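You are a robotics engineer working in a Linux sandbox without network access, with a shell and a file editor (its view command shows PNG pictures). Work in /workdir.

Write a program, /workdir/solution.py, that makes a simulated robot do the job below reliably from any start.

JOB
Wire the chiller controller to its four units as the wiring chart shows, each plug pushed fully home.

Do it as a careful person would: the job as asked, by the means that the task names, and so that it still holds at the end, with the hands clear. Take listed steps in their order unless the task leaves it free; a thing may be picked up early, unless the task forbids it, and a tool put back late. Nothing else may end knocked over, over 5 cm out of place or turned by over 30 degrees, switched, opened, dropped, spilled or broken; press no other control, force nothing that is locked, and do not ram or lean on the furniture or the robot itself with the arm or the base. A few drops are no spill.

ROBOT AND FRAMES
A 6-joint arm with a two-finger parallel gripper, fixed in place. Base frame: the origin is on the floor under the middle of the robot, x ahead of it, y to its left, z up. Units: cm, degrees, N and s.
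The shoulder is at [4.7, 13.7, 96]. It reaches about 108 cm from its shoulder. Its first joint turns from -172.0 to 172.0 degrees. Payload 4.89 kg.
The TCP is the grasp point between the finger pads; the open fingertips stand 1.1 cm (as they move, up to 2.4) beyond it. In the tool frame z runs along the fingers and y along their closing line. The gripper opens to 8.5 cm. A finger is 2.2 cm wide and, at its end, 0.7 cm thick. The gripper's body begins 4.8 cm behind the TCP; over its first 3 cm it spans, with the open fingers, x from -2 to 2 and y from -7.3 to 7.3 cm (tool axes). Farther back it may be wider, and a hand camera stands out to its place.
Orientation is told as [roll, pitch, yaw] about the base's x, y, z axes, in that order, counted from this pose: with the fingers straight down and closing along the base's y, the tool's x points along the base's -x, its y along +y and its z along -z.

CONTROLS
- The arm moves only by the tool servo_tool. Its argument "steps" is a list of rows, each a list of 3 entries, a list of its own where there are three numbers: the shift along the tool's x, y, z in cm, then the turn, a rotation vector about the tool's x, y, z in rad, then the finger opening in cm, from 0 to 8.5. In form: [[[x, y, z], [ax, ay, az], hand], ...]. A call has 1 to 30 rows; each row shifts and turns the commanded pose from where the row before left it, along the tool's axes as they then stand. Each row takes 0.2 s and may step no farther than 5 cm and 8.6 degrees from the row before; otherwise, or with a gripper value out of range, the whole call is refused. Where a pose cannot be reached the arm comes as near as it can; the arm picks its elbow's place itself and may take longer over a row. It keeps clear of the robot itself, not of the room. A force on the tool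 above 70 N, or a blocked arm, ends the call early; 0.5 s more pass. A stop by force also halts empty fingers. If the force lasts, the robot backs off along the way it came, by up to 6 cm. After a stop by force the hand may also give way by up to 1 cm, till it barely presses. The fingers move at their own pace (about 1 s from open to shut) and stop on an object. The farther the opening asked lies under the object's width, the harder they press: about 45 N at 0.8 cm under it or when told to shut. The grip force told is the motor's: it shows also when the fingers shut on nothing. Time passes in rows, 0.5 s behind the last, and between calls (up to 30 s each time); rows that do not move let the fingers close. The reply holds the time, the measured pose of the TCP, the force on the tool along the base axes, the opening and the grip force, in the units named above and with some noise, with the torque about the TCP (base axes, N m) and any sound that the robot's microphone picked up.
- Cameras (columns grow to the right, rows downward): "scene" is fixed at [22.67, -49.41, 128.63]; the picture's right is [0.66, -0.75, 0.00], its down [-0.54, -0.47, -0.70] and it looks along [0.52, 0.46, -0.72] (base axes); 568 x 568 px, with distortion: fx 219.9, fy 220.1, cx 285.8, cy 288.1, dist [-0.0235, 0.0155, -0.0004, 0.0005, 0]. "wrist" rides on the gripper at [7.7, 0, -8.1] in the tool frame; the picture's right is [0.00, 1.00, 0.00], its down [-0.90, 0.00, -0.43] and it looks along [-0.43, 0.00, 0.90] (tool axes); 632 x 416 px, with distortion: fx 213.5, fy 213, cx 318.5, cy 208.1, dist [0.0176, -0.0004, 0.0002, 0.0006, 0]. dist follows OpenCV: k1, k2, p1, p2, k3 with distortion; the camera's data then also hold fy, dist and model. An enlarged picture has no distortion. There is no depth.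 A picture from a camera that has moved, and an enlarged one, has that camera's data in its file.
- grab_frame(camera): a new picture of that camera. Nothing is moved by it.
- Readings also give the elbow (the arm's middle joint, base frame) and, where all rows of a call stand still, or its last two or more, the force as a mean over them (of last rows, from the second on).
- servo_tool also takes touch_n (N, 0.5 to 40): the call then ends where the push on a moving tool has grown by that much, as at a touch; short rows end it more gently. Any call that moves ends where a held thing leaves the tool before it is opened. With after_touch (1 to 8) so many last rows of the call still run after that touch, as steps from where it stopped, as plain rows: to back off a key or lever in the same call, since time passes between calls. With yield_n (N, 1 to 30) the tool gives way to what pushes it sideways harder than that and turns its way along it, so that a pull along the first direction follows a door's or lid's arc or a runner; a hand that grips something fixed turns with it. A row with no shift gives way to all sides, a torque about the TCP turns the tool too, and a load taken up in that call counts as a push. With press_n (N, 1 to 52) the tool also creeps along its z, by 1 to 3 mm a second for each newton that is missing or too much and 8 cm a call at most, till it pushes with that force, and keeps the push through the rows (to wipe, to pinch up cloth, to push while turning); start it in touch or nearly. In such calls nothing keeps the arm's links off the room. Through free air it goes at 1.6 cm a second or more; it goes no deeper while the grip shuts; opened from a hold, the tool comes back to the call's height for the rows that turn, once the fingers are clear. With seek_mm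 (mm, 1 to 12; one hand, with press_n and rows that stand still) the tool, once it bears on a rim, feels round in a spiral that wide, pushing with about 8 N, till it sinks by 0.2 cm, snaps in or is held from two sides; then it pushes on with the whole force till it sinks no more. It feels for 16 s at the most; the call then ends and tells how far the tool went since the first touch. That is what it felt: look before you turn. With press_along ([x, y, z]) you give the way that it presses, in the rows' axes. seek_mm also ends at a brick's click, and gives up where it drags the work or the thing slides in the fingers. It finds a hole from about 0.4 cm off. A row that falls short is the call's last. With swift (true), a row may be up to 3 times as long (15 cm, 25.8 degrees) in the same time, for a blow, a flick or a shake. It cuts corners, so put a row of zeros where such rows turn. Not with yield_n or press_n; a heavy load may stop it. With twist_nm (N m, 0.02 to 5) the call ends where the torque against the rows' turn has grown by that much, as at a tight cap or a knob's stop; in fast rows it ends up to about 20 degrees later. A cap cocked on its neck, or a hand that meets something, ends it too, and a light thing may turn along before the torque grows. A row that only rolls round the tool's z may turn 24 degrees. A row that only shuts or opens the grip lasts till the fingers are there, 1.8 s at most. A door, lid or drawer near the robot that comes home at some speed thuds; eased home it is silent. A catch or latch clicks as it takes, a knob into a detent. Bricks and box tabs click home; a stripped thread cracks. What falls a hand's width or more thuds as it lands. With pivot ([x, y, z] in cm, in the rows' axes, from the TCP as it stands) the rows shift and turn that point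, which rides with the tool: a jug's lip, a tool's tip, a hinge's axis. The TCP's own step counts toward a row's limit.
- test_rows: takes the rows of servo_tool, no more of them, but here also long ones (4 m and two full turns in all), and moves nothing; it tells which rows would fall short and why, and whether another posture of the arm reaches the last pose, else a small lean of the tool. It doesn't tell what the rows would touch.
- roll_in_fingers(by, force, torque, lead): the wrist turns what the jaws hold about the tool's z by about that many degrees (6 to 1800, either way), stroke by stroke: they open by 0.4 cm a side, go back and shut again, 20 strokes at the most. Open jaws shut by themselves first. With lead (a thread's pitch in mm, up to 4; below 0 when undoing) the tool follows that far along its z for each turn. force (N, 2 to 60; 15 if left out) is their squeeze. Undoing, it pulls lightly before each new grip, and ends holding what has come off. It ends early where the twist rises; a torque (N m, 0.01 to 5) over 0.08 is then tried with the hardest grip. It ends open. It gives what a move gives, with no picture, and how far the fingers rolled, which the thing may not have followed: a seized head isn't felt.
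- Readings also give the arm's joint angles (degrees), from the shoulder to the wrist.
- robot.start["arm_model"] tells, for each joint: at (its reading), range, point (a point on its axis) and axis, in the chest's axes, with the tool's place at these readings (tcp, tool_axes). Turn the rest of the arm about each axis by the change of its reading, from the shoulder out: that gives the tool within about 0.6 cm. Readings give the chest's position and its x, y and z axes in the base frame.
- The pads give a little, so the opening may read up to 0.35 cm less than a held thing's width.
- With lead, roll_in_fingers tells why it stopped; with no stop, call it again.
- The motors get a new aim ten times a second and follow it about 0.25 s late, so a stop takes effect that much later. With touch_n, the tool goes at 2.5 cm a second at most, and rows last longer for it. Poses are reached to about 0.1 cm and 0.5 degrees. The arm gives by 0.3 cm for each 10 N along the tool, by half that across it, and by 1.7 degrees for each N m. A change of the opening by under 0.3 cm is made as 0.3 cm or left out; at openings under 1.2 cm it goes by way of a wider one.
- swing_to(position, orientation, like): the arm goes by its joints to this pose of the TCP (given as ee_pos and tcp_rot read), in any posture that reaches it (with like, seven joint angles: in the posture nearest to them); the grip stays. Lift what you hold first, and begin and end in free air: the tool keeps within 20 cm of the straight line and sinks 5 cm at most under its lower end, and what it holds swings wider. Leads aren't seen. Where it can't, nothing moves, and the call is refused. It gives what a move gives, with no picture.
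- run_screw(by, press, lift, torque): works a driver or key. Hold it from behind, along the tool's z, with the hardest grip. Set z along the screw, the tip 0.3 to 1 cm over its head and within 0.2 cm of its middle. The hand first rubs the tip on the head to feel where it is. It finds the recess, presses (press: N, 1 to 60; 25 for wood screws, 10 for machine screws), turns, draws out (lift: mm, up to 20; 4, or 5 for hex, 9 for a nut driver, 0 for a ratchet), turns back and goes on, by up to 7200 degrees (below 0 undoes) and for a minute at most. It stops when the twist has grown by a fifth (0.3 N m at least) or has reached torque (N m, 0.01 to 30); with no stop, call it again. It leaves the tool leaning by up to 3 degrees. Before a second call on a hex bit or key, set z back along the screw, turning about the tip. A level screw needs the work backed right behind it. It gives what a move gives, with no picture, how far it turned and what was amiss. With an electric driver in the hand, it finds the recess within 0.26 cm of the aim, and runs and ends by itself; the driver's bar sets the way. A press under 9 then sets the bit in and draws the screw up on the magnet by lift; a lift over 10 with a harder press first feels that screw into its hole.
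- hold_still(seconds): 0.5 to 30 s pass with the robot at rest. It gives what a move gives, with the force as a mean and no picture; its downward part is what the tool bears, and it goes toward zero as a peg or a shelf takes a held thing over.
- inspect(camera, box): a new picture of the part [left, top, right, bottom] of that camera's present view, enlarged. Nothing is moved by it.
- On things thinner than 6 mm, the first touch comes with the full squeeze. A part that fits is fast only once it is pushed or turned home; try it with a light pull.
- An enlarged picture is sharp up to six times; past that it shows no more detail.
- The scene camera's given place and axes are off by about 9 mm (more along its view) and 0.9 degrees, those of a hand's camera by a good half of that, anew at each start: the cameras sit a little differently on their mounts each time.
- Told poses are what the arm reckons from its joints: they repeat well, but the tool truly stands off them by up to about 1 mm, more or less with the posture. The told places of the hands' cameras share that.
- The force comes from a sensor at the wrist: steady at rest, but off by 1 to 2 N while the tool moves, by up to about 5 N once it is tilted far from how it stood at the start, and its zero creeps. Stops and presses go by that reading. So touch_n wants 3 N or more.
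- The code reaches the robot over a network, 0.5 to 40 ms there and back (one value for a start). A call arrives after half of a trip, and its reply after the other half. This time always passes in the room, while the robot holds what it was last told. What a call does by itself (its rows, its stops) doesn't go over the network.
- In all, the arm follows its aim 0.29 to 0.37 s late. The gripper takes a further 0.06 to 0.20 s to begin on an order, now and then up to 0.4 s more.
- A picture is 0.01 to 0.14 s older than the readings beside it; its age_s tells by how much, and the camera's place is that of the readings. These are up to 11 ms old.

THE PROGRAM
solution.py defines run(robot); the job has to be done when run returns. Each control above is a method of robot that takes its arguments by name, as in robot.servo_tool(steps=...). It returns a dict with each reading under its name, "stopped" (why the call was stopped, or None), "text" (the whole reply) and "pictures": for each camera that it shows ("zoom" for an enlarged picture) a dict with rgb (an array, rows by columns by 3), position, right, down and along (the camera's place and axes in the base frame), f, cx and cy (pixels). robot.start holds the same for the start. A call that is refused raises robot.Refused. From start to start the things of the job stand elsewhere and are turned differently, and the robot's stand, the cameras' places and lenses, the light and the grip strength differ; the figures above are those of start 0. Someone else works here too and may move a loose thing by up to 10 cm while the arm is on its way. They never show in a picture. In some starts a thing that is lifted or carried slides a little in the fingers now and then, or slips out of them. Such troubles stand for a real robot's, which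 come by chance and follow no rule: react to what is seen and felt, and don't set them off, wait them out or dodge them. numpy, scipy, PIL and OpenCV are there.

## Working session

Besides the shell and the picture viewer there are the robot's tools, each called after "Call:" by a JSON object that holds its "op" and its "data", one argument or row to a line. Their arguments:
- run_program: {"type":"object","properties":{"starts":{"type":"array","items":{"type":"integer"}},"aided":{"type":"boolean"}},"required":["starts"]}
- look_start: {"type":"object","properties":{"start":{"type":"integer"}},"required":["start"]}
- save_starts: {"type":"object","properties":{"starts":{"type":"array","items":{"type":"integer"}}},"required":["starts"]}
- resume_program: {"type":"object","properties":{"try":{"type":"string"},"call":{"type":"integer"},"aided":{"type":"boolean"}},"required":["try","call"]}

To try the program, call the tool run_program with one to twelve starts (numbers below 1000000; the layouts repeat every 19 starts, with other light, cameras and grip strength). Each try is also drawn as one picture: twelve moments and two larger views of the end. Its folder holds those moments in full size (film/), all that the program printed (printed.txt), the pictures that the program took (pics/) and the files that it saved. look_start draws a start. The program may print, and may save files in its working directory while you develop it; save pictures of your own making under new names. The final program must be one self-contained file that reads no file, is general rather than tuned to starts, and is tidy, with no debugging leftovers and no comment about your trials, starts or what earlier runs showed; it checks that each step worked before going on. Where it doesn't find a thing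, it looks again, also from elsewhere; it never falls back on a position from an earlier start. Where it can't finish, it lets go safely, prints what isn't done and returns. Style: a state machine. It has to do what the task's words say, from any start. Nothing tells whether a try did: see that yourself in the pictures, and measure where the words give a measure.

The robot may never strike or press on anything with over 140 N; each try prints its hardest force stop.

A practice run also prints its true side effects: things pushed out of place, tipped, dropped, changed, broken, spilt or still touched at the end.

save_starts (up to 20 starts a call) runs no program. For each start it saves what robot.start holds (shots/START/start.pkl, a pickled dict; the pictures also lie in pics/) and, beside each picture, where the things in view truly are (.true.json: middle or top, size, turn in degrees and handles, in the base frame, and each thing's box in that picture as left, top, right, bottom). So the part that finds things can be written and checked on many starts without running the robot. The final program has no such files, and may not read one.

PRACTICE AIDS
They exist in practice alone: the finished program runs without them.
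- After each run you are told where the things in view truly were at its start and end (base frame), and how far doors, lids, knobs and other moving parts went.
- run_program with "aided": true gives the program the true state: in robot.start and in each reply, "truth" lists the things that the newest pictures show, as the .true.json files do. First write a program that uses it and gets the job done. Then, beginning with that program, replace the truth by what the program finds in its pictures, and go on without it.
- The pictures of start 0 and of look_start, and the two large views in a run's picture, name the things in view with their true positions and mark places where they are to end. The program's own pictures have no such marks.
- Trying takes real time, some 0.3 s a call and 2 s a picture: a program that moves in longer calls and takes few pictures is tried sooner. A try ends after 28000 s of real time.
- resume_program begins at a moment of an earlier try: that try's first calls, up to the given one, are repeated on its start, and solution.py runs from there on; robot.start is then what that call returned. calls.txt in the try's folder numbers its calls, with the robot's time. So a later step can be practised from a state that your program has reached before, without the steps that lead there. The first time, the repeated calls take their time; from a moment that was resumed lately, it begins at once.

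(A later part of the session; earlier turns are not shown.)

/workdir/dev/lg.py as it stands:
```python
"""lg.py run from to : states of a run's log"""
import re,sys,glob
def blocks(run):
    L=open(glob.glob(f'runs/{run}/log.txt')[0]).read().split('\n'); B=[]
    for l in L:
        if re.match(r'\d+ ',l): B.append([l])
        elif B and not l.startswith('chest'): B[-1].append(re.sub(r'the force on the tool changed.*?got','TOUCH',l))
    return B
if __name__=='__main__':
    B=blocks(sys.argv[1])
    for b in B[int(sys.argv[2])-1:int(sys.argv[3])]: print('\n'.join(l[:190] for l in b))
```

Call:
{"op": "run_program", "data": {
  "starts": [7607,5012,163,186],
  "aided": true
}}

```text
start 7607: the program ran to its end; ended at 1570 s after 695 calls; force stops 0; side effects: none; picture: runs/033_start7607/film.png
truly, at the start (base frame, cm): red lead middle [34.6, -38.0, 74.3]; red plug middle [46.0, -44.5, 74.8], turned -133.0 degrees; red plug middle [41.9, -48.9, 74.8], turned -133.0 degrees; blue lead middle [55.9, -24.5, 74.4]; blue plug middle [64.2, -34.2, 74.8], turned -159.0 degrees; blue plug middle [58.6, -36.3, 74.8], turned -159.0 degrees; yellow lead middle [75.9, 0.1, 74.3]; yellow plug middle [88.0, -4.9, 74.8], turned -126.0 degrees; yellow plug middle [84.5, -9.8, 74.8], turned -126.0 degrees; green lead middle [49.0, -18.2, 74.3]; green plug middle [61.8, -20.6, 74.8], turned -114.0 degrees; green plug middle [59.4, -26.1, 74.8], turned -114.0 degrees
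truly, at the end (base frame, cm): red lead middle [63.5, -21.5, 75.0]; red plug middle [62.4, -37.8, 77.0], turned -135.0 degrees; blue lead middle [71.2, -14.5, 75.3]; blue plug middle [68.7, -31.7, 77.0], turned -136.0 degrees; yellow lead middle [55.2, -29.4, 75.6]; yellow plug middle [71.8, -28.6, 77.0], turned -135.0 degrees; yellow plug middle [54.4, -45.9, 77.0], turned -135.0 degrees; green lead middle [48.9, -38.1, 75.5]; green plug middle [65.5, -34.8, 76.9], turned 48.0 degrees; green plug middle [45.9, -54.4, 77.0], turned -67.0 degrees; wiring chart middle [84.8, -51.2, 87.3], turned -139.0 degrees
CHECK 0.04/1.0 0.07/1.0 0.01/1.0 0.02/1.0 -0.04/0.9 -0.06/1.0 0.02/1.0 0.02/1.0
PUSH 17 12 21 22 11 21 18 18
SUMMARY filled 8 {"the fingers don't get to a plug": 1, "the plugs can't be laid clear": 8} short [] cpu 53

start 5012: the program ran to its end; ended at 1317 s after 531 calls; force stops 0; side effects: none; picture: runs/033_start5012/film.png
truly, at the start (base frame, cm): red lead middle [38.3, -43.3, 74.3]; red plug middle [45.4, -54.3, 74.8], turned -161.0 degrees; red plug middle [39.7, -56.3, 74.8], turned -161.0 degrees; blue lead middle [44.0, -35.2, 74.4]; blue plug middle [55.1, -41.7, 74.9], turned -135.0 degrees; blue plug middle [51.2, -46.3, 74.8], turned -134.0 degrees; yellow lead middle [71.9, -5.2, 74.3]; yellow plug middle [79.5, -15.8, 74.8], turned -157.0 degrees; yellow plug middle [74.0, -18.1, 74.8], turned -157.0 degrees; green lead middle [52.4, -32.3, 74.5]; green plug middle [65.3, -35.4, 74.8], turned -116.0 degrees; green plug middle [62.2, -40.5, 74.8], turned -118.0 degrees
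truly, at the end (base frame, cm): red lead middle [60.6, -31.9, 76.1]; red plug middle [58.9, -48.5, 77.0], turned -135.0 degrees; red plug middle [76.3, -31.1, 77.0], turned 30.0 degrees; blue lead middle [67.6, -25.0, 75.2]; blue plug middle [84.8, -22.6, 77.0], turned -134.0 degrees; blue plug middle [65.2, -42.3, 77.0], turned -135.0 degrees; yellow lead middle [51.9, -40.8, 76.3]; yellow plug middle [50.9, -56.5, 77.0], turned 131.0 degrees; yellow plug middle [68.3, -39.2, 77.0], turned -135.0 degrees; green lead middle [44.8, -47.8, 75.4]; green plug middle [62.0, -45.4, 77.0], turned -134.0 degrees; green plug middle [42.4, -65.0, 77.0], turned -135.0 degrees; wiring chart middle [81.6, -59.5, 87.3], turned -132.0 degrees
CHECK -0.00/1.0 -0.00/0.7 -0.00/1.0 -0.00/1.0 0.01/1.0 0.02/0.9 0.02/0.9 0.02/1.0
PUSH 10 17 16 19 24 18 16 20
SUMMARY filled 8 {"the plugs can't be laid clear": 1} short [] cpu 36

start 163: the program ran to its end; ended at 1281 s after 520 calls; force stops 0; side effects: none; picture: runs/033_start163/film.png
truly, at the start (base frame, cm): red lead middle [41.2, -31.4, 74.3]; red plug middle [52.5, -38.1, 74.8], turned -134.0 degrees; red plug middle [48.3, -42.4, 74.8], turned -134.0 degrees; blue lead middle [56.5, -11.2, 74.3]; blue plug middle [63.8, -22.1, 74.8], turned -160.0 degrees; blue plug middle [58.2, -24.2, 74.8], turned -160.0 degrees; yellow lead middle [68.6, 3.6, 74.3]; yellow plug middle [80.7, -1.5, 74.8], turned -126.0 degrees; yellow plug middle [77.2, -6.3, 74.8], turned -126.0 degrees; green lead middle [66.1, -6.4, 74.3]; green plug middle [74.9, -16.1, 74.8], turned -151.0 degrees; green plug middle [69.7, -19.0, 74.8], turned -151.0 degrees
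truly, at the end (base frame, cm): red lead middle [65.0, -16.0, 75.5]; red plug middle [79.9, -13.4, 77.0], turned 45.0 degrees; red plug middle [62.5, -30.8, 77.0], turned 44.0 degrees; blue lead middle [71.6, -7.5, 76.2]; blue plug middle [68.7, -24.6, 77.0], turned -135.0 degrees; blue plug middle [88.4, -4.9, 77.0], turned 45.0 degrees; yellow lead middle [55.3, -23.2, 76.3]; yellow plug middle [54.4, -38.9, 77.0], turned -70.0 degrees; yellow plug middle [71.8, -21.5, 77.0], turned -134.0 degrees; green lead middle [48.7, -30.5, 76.3]; green plug middle [65.6, -27.7, 77.0], turned 46.0 degrees; green plug middle [45.9, -47.4, 77.0], turned 112.0 degrees
CHECK 0.06/1.0 0.03/1.0 0.04/1.0 0.03/0.7 -0.02/1.0 0.01/0.7 0.01/1.0 0.03/1.0
PUSH 12 11 22 17 24 21 11 15
SUMMARY filled 8 {"the plugs can't be carried to their places": 2} short [] cpu 35

start 186: the program ran to its end; ended at 1300 s after 533 calls; force stops 0; side effects: none; picture: runs/033_start186/film.png
truly, at the start (base frame, cm): red lead middle [38.3, -43.3, 74.3]; red plug middle [45.4, -54.3, 74.8], turned -161.0 degrees; red plug middle [39.7, -56.3, 74.8], turned -161.0 degrees; blue lead middle [44.0, -35.2, 74.4]; blue plug middle [55.0, -41.7, 74.9], turned -135.0 degrees; blue plug middle [51.2, -46.3, 74.8], turned -134.0 degrees; yellow lead middle [71.9, -5.2, 74.3]; yellow plug middle [79.5, -15.8, 74.8], turned -157.0 degrees; yellow plug middle [74.0, -18.1, 74.8], turned -157.0 degrees; green lead middle [52.4, -32.3, 74.5]; green plug middle [65.3, -35.4, 74.8], turned -117.0 degrees; green plug middle [62.2, -40.6, 74.8], turned -118.0 degrees
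truly, at the end (base frame, cm): red lead middle [60.4, -32.1, 75.6]; red plug middle [58.9, -48.5, 77.0], turned -136.0 degrees; blue lead middle [67.4, -25.1, 75.5]; blue plug middle [65.2, -42.3, 77.0], turned -135.0 degrees; yellow lead middle [51.7, -39.9, 75.5]; yellow plug middle [68.3, -39.2, 77.0], turned -134.0 degrees; yellow plug middle [50.9, -56.5, 77.0], turned -135.0 degrees; green lead middle [45.2, -48.1, 76.2]; green plug middle [62.0, -45.4, 77.0], turned 46.0 degrees; green plug middle [42.4, -65.0, 77.0], turned 142.0 degrees; wiring chart middle [81.5, -59.5, 87.3], turned -132.0 degrees
CHECK -0.02/1.0 -0.04/0.9 -0.03/1.0 -0.04/1.0 -0.04/1.0 -0.06/1.0 -0.03/1.0 -0.03/1.0
PUSH 20 20 25 18 26 12 11 19
SUMMARY filled 8 {"the plugs can't be laid clear": 1} short [] cpu 36
```

```bash
cd /workdir; cp dev/final_candidate_2.py solution.py; for r in 7607 5012 163 186; do echo "== $r"; grep -E "WATCH|^   -> |SETBACK|^   ! .*(stopped|thud)" runs/033_start$r/log.txt | sed 's/the force on the tool changed by as much as was asked; the commanded pose now lies on the row.s line, as far along as the tool got/TOUCH/' | cut -c1-150; done; python3 dev/cyc.py 033_start7607
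```

```text
== 7607
   -> b(-5.3,-8.3,0.84|-23,0) None b(-6.0,38.5,0.85|0,0) course [[-9, 50], [-29, 38], [-6, 38]]
   -> g(-14.2,5.1,0.84|20,0) None g(-14.2,-19.1,0.85|-50,-0) course [[-21, 20], [-29, -2], [-14, -19]]
   -> r(-8.2,-29.0,0.84|2,0) [ 0.  -6.6  3. ] None course [[-7, 12], [-24, -3], [-2, -7]]
   WATCH gap 0.002 y -0.026 yaw 0.1 [62.5, -37.9, 77.0] -135.0 90 [76.1, 77.9]
   -> r(-8.0,8.5,0.84|25,0) [-0.02 18.03  3.  ] None course None
   WATCH gap -0.028 y -0.027 yaw -0.3 [62.5, -37.9, 77.0] -135.0 90 [76.1, 77.9]
   -> g(-14.0,-19.1,0.84|-49,-0) [-0.  -2.2  3. ] None course [[-7, -26], [-23, -10], [-2, -2]]
   WATCH gap -0.024 y -0.014 yaw -0.3 [62.5, -37.9, 77.0] -135.0 90 [76.1, 77.9]
   -> g(-8.8,-23.3,0.84|-47,1) [  0.01 -30.     2.98] None course None
   WATCH gap -0.020 y 0.012 yaw -0.2 [62.5, -37.9, 77.0] -135.0 90 [76.1, 77.9]
   -> b(-8.8,46.3,0.84|27,-1) None b(-7.4,-21.1,0.85|20,0) course [[-7, -37], [-29, -29], [-7, -21]]
   ! 298 stopped in row 6: TOUCH None [0.9, 0.8, 0.5]
   WATCH gap -0.029 y 0.000 yaw -0.3 [62.5, -37.9, 77.0] -135.0 90 [76.1, 77.9]
   -> y(-6.8,34.7,0.84|10,-0) [0.  6.6 3. ] None course [[-7, -12], [-24, 3], [-2, 7]]
   WATCH gap -0.030 y 0.019 yaw -0.2 [62.5, -37.9, 77.0] -135.0 90 [76.1, 77.9]
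   -> y(-5.7,-8.2,0.84|-24,-0) [ -0.02 -18.     3.01] None course None
   ! 362 stopped in row 7: TOUCH None [-0.1, 1.0, 2.3]
   SETBACK the fingers don't get to a plug
   WATCH gap 0.080 y -0.036 yaw -0.4 [62.4, -37.8, 76.9] -135.0 94 [75.8, 77.9]
   -> y(-5.7,-8.2,0.84|-24,-0) [ -0.02 -18.     3.01] None course None
   SETBACK the plugs can't be laid clear
   ! 383 stopped in row 5: TOUCH None [2.0, -0.3, -0.5]
   WATCH gap 0.053 y -0.034 yaw 1.2 [62.4, -37.9, 77.1] -134.0 89 [76.1, 78.0]
   -> y(-4.6,-6.7,0.84|3,-0) [ -0.02 -18.     3.01] None course None
   SETBACK the plugs can't be laid clear
   ! 406 stopped in row 5: TOUCH None [3.6, 0.4, -0.4]
   WATCH gap 0.027 y -0.006 yaw 0.6 [62.4, -37.8, 77.0] -134.0 89 [76.1, 77.9]
   -> y(-4.6,-6.5,0.84|2,-0) [ -0.02 -18.     3.01] None course None
   SETBACK the plugs can't be laid clear
   ! 429 stopped in row 5: TOUCH None [4.1, -0.5, -1.1]
   WATCH gap 0.060 y -0.027 yaw 0.1 [62.4, -37.8, 77.0] -135.0 89 [76.1, 77.9]
   -> y(-4.5,-7.2,0.85|-13,-1) [ -0.02 -18.     3.01] None course None
   SETBACK the plugs can't be laid clear
   ! 452 stopped in row 5: TOUCH None [4.3, -1.1, -2.2]
   WATCH gap 0.039 y -0.098 yaw 2.6 [62.3, -37.9, 77.1] -132.0 88 [76.1, 78.0]
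   -> y(-4.5,-8.0,0.84|-26,-0) [ -0.02 -18.     3.01] None course None
   SETBACK the plugs can't be laid clear
   ! 475 stopped in row 5: TOUCH None [1.3, -0.2, -0.8]
   ! 476 stopped in row 3: TOUCH None [-0.2, 1.9, -0.5]
   WATCH gap 0.057 y -0.000 yaw 0.2 [62.4, -37.8, 77.1] -135.0 88 [76.1, 78.0]
   -> y(-4.6,-7.2,0.85|-18,-1) [ -0.02 -18.     3.01] None course None
   SETBACK the plugs can't be laid clear
   ! 498 stopped in row 5: TOUCH None [2.4, -0.3, -0.3]
   WATCH gap 0.031 y -0.013 yaw -0.2 [62.4, -37.8, 77.1] -135.0 89 [76.1, 78.0]
   -> y(-4.5,-6.2,0.84|-6,0) [ -0.02 -18.     3.01] None course None
   SETBACK the plugs can't be laid clear
   ! 521 stopped in row 5: TOUCH None [3.1, -0.6, -0.3]
   WATCH gap 0.077 y -0.003 yaw -0.5 [62.4, -37.8, 77.1] -135.0 89 [76.1, 78.0]
   -> y(-4.6,-6.2,0.84|-6,-0) [ -0.02 -18.     3.01] None course None
   SETBACK the plugs can't be laid clear
   ! 542 stopped in row 9: TOUCH None [1.0, 0.8, 3.1]
   WATCH gap 0.039 y -0.024 yaw 0.3 [62.4, -37.8, 77.0] -135.0 90 [76.1, 77.9]
   -> y(-5.4,-15.0,0.84|-40,0) [ -0.02 -18.     3.01] None course None
   WATCH gap 0.059 y -0.004 yaw 0.2 [62.4, -37.8, 77.0] -135.0 90 [76.1, 77.9]
   -> b(-7.8,-32.8,0.83|-10,0) [0.  2.2 3. ] None course [[-7, 26], [-23, 10], [-2, 2]]
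   WATCH gap 0.036 y -0.003 yaw 0.1 [62.4, -37.8, 77.0] -135.0 90 [76.1, 77.9]
   -> b(-6.2,21.8,0.84|43,0) [-0.02 30.02  3.02] None course None
   WATCH gap 0.051 y -0.008 yaw -0.0 [62.4, -37.8, 77.0] -135.0 90 [76.1, 77.9]
   -> b(-6.2,21.9,0.83|43,0) None None course None
== 5012
   -> b(-8.5,-10.6,0.85|1,0) None b(-6.3,50.0,0.85|10,0) course [[-7, 38], [-29, 46], [-6, 50]]
   ! 73 stopped in row 7: TOUCH None [-0.5, 0.2, 0.7]
   -> g(-4.1,7.1,0.85|-91,-1) None g(-11.4,-24.2,0.85|40,0) course [[-6, -35], [-29, -39], [-11, -24]]
   SETBACK the plugs can't be laid clear
   -> g(-8.9,17.5,0.84|-44,0) None g(-17.5,-19.1,0.85|60,0) course [[-7, -31], [-29, -39], [-18, -19]]
   -> y(-13.0,26.0,0.84|-20,1) None y(-17.5,-6.4,0.85|-60,-0) course [[-14, 31], [-29, 14], [-18, -6]]
   -> b(-7.0,49.3,0.84|25,-1) [-0.   2.2  3. ] None course [[-7, 26], [-23, 10], [-2, 2]]
   -> b(-7.0,26.0,0.84|37,0) [-0.12 30.02  2.98] None course None
   -> g(-11.3,-31.1,0.84|23,0) None g(-7.4,33.1,0.85|-20,-0) course [[-7, 49], [-29, 41], [-7, 33]]
   -> r(-6.9,-20.4,0.84|-25,0) [ 0.  -6.6  3. ] None course [[-7, 23], [-21, 5], [-2, -7]]
   WATCH gap -0.033 y 0.034 yaw 0.3 [58.9, -48.5, 77.0] -135.0 90 [76.1, 77.9]
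   -> r(-7.4,19.7,0.85|51,0) [-0.1  18.02  3.03] None course None
   WATCH gap -0.027 y 0.029 yaw -0.4 [59.0, -48.5, 77.0] -135.0 90 [76.1, 77.9]
   -> y(-17.7,-6.3,0.84|-60,-0) [0.  6.6 3. ] None course [[-7, -12], [-24, 3], [-2, 7]]
   WATCH gap -0.040 y 0.058 yaw -0.6 [59.0, -48.5, 77.0] -136.0 90 [76.1, 77.9]
   -> y(-7.5,-8.9,0.85|-41,1) [  0.07 -18.01   3.04] None course None
   WATCH gap -0.038 y 0.037 yaw -0.2 [58.9, -48.5, 77.0] -135.0 91 [76.1, 77.9]
   -> g(-9.6,46.6,0.84|13,-0) [-0.  -2.2  3. ] None course [[-7, -26], [-23, -10], [-2, -2]]
   WATCH gap 0.010 y 0.041 yaw -0.2 [58.9, -48.5, 77.0] -135.0 91 [76.1, 77.9]
   -> g(-7.1,-22.9,0.84|-27,0) [  0.16 -30.01   2.99] None course None
   WATCH gap -0.017 y 0.026 yaw -0.2 [58.9, -48.5, 77.0] -135.0 91 [76.1, 77.9]
   -> g(-7.0,-22.8,0.82|-27,-0) None None course None
== 163
   -> b(-9.2,-5.0,0.84|-24,0) None b(-7.4,48.9,0.85|20,0) course [[-7, 33], [-29, 41], [-7, 49]]
   ! 72 stopped in row 7: TOUCH None [1.1, -0.3, 3.2]
   -> g(-4.8,6.8,0.84|-16,0) None g(-25.0,-3.8,0.85|80,0) course [[-9, -38], [-29, -26], [-25, -4]]
   -> r(-3.4,-18.8,0.84|2,-0) [ 0.  -6.6  3. ] None course [[-7, 18], [-23, 1], [-2, -7]]
   ! 126 stopped in row 28: TOUCH None [0.7, -0.5, 1.9]
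   SETBACK the plugs can't be carried to their places
   -> r(-7.6,14.9,0.85|48,0) [ 0.  -6.6  3. ] None course [[-7, 18], [-23, 1], [-2, -7]]
   WATCH gap -0.041 y -0.011 yaw -0.4 [62.5, -30.8, 77.0] -2.0 90 [76.2, 77.8]
   -> r(-9.5,15.2,0.84|70,0) [ 0.03 17.98  2.99] None course None
   WATCH gap -0.035 y 0.016 yaw 0.1 [62.5, -30.8, 77.0] 44.0 90 [76.2, 77.8]
   -> y(-8.4,21.1,0.84|9,0) [0.  6.6 3. ] None course [[-7, -12], [-24, 3], [-2, 7]]
   ! 238 stopped in row 26: TOUCH None [0.3, 0.0, 1.5]
   SETBACK the plugs can't be carried to their places
   ! 241 stopped in row 7: TOUCH None [0.4, 0.4, 2.1]
   WATCH gap -0.004 y -0.004 yaw -0.7 [62.5, -30.8, 77.0] 44.0 90 [76.2, 77.8]
   -> y(-6.3,7.7,0.84|33,0) [0.  6.6 3. ] None course [[-7, -12], [-24, 3], [-2, 7]]
   WATCH gap -0.030 y -0.006 yaw -0.6 [62.5, -30.8, 77.0] 44.0 90 [76.2, 77.8]
   -> y(-7.7,-9.2,0.85|-42,1) [  0.01 -18.01   2.98] None course None
   WATCH gap -0.017 y -0.008 yaw -0.5 [62.5, -30.8, 77.0] 44.0 90 [76.2, 77.8]
   -> g(-9.0,-34.6,0.84|-35,0) [-0.  -2.2  3. ] None course [[-7, -26], [-23, -10], [-2, -2]]
   WATCH gap 0.010 y 0.020 yaw 0.1 [62.5, -30.8, 77.0] 44.0 90 [76.2, 77.8]
   -> g(-9.4,-23.5,0.84|-48,0) [  0.02 -30.     2.99] None course None
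   WATCH gap -0.031 y 0.026 yaw -0.6 [62.5, -30.8, 77.0] 44.0 90 [76.2, 77.8]
   -> b(-9.5,33.3,0.84|-30,0) [0.  2.2 3. ] None course [[-7, 26], [-23, 10], [-2, 2]]
   WATCH gap -0.003 y 0.012 yaw -0.7 [62.5, -30.8, 77.0] 44.0 90 [76.2, 77.8]
   -> b(-6.4,24.4,0.84|35,0) [-0.04 29.99  3.02] None course None
   WATCH gap -0.016 y -0.003 yaw -0.7 [62.5, -30.8, 77.0] 44.0 90 [76.2, 77.8]
   -> b(-6.3,24.4,0.83|35,-0) None None course None
== 186
   -> b(-8.6,-10.5,0.84|1,0) None b(-6.3,50.0,0.85|10,0) course [[-7, 38], [-29, 46], [-6, 50]]
   -> g(-5.2,9.8,0.83|-81,0) None g(-17.5,-19.1,0.85|60,0) course [[-7, -31], [-29, -39], [-18, -19]]
   SETBACK the plugs can't be laid clear
   -> g(-5.7,11.9,0.84|-68,0) None g(-17.5,-19.1,0.85|60,0) course [[-7, -31], [-29, -39], [-18, -19]]
   -> g(-10.2,-31.4,0.84|-2,0) None g(-17.5,-19.1,0.85|60,0) course [[-7, -31], [-29, -39], [-18, -19]]
   -> g(-12.0,-30.6,0.84|26,0) None g(-17.5,-19.1,0.85|60,0) course [[-7, -31], [-29, -39], [-18, -19]]
   -> r(-7.1,-20.4,0.84|-25,0) [ 0.  -6.6  3. ] None course [[-7, 12], [-24, -3], [-2, -7]]
   WATCH gap 0.032 y 0.007 yaw 0.0 [58.9, -48.5, 77.0] -135.0 89 [76.1, 77.9]
   -> r(-7.1,9.6,0.84|39,0) [-0.02 18.    3.02] None course None
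   WATCH gap 0.026 y 0.044 yaw -0.5 [58.9, -48.5, 77.0] -136.0 90 [76.1, 77.9]
   -> y(-10.2,31.0,0.84|-22,0) [0.  6.6 3. ] None course [[-7, -12], [-24, 3], [-2, 7]]
   WATCH gap 0.009 y 0.042 yaw -0.7 [59.0, -48.5, 77.0] -136.0 90 [76.1, 77.9]
   -> y(-7.8,-8.2,0.84|-23,0) [  0.02 -18.01   3.01] None course None
   WATCH gap 0.023 y 0.046 yaw -0.8 [59.0, -48.5, 77.0] -136.0 91 [76.1, 77.9]
   -> g(-7.2,-27.6,0.84|34,0) [-0.  -2.2  3. ] None course [[-7, -26], [-23, -10], [-2, -2]]
   WATCH gap 0.018 y 0.019 yaw -0.8 [59.0, -48.5, 77.0] -136.0 91 [76.1, 77.9]
   -> g(-8.3,-25.4,0.85|-49,0) [  0.04 -30.     3.01] None course None
   WATCH gap 0.040 y 0.039 yaw -0.8 [59.0, -48.5, 77.0] -136.0 91 [76.1, 77.9]
   -> b(-6.9,49.5,0.84|24,-1) [-0.   2.2  3. ] None course [[-7, 26], [-23, 10], [-2, 2]]
   WATCH gap 0.037 y 0.036 yaw -0.6 [58.9, -48.5, 77.0] -136.0 91 [76.1, 77.9]
   -> b(-7.3,25.7,0.84|37,0) [-0.03 30.01  3.02] None course None
   WATCH gap 0.018 y 0.011 yaw -0.6 [58.9, -48.5, 77.0] -136.0 91 [76.1, 77.9]
   -> b(-7.2,25.8,0.81|37,-0) None None course None
== 033_start7607 22 cycles
   5 b(-5.3,-8.3|-23,0)>aside{-9,50 -29,38 -6,38}
   13 g(-14.2,5.1|20,0)>aside{-21,20 -29,-2 -14,-19}
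   21 r(-8.2,-29.0|2,0)>S-7{-7,12 -24,-3 -2,-7} aim[0.79 [-0.01, 0.02, -0.02] [0.1, -3.6, -0.3]]
   32 r(-8.0,8.5|25,0)>S18
   42 g(-14.0,-19.1|-49,-0)>S-2{-7,-26 -23,-10 -2,-2}
   53 g(-8.8,-23.3|-47,1)>S-30 w1.73
   63 b(-8.8,46.3|27,-1)>aside{-7,-37 -29,-29 -7,-21}
   71 y(-6.8,34.7|10,-0)>S7{-7,-12 -24,3 -2,7}
   82 y(-5.7,-8.2|-24,-0)>S-18 g20/12/0.55/3.2 z1.33/p-23/c1.00 pick_up:TOUCH !the fingers don't get to a
   87 y(-5.7,-8.2|-24,-0)>S-18 g10/38/0.08/3.5 z1.29/p-23/c1.00 PINCH PULL_OUT pull_out:TOUCH
   93 y(-4.6,-6.7|3,-0)>S-18 g25/38/0.08/3.5 PINCH PULL_OUT pull_out:TOUCH
   99 y(-4.6,-6.5|2,-0)>S-18 g25/38/0.08/3.5 z0.93/p-8/c0.72 PINCH PULL_OUT pull_out:TOUCH
   105 y(-4.5,-7.2|-13,-1)>S-18 g10/-20/0.08/2.9 z1.08/p-9/c0.62 PINCH PULL_OUT pull_out:TOUCH
   111 y(-4.5,-8.0|-26,-0)>S-18 g10/20/0.08/2.9 z1.08/p-10/c0.82 PINCH PULL_OUT pull_out:TOUCH pull_out:TOUCH
   117 y(-4.6,-7.2|-18,-1)>S-18 g10/38/0.08/3.5 z1.00/p-9/c0.71 PINCH PULL_OUT pull_out:TOUCH
   123 y(-4.5,-6.2|-6,0)>S-18 g10/38/0.08/3.5 z1.03/p-10/c0.75 PINCH PULL_OUT pull_out:TOUCH
   129 y(-4.6,-6.2|-6,-0)>S-18 g25/-20/0.08/2.9 z1.09/p-12/c0.79 PINCH pinch:TOUCH PULL_OUT
   135 y(-5.4,-15.0|-40,0)>S-18 z1.08/p-8/c0.97
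   145 b(-7.8,-32.8|-10,0)>S2{-7,26 -23,10 -2,2}
   156 b(-6.2,21.8|43,0)>S30
   166 b(-6.2,21.9|43,0)>aside
```

```bash
cd /workdir && md5sum solution.py dev/final_candidate_2.py && wc -l src/*.py && cat dev/build.sh && ls runs | tail -30
```

```text
7ce1e99e830c5d61bf99e54c3c5beb14  solution.py
7ce1e99e830c5d61bf99e54c3c5beb14  dev/final_candidate_2.py
  117 src/a_head.py
   89 src/b_view.py
  136 src/c_arm.py
   98 src/d_equipment.py
   86 src/e_chart.py
  169 src/f_plugs.py
  290 src/g_grasps.py
  646 src/h_job.py
   44 src/t_survey.py
   93 src/z_debug.py
 1768 total
#!/bin/bash
cd /workdir
if [ "$1" = final ]; then cat src/[a-h]_*.py > solution.py; else cat src/[a-h]_*.py src/z_debug.py > solution.py; fi
python3 -m py_compile solution.py && (python3 -m pyflakes solution.py 2>/dev/null | grep -v redefinition; wc -l solution.py)
029_start0
029_start11
029_start13
029_start15
029_start3
029_start5
030_start171
030_start174
030_start176
030_start177
030_start182
030_start184
030_start186
030_start190
031_start209
031_start213
032_start7600
032_start7601
032_start7602
032_start7603
032_start7604
032_start7605
032_start7606
032_start7607
032_start7608
032_start7609
033_start163
033_start186
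033_start5012
033_start7607
```

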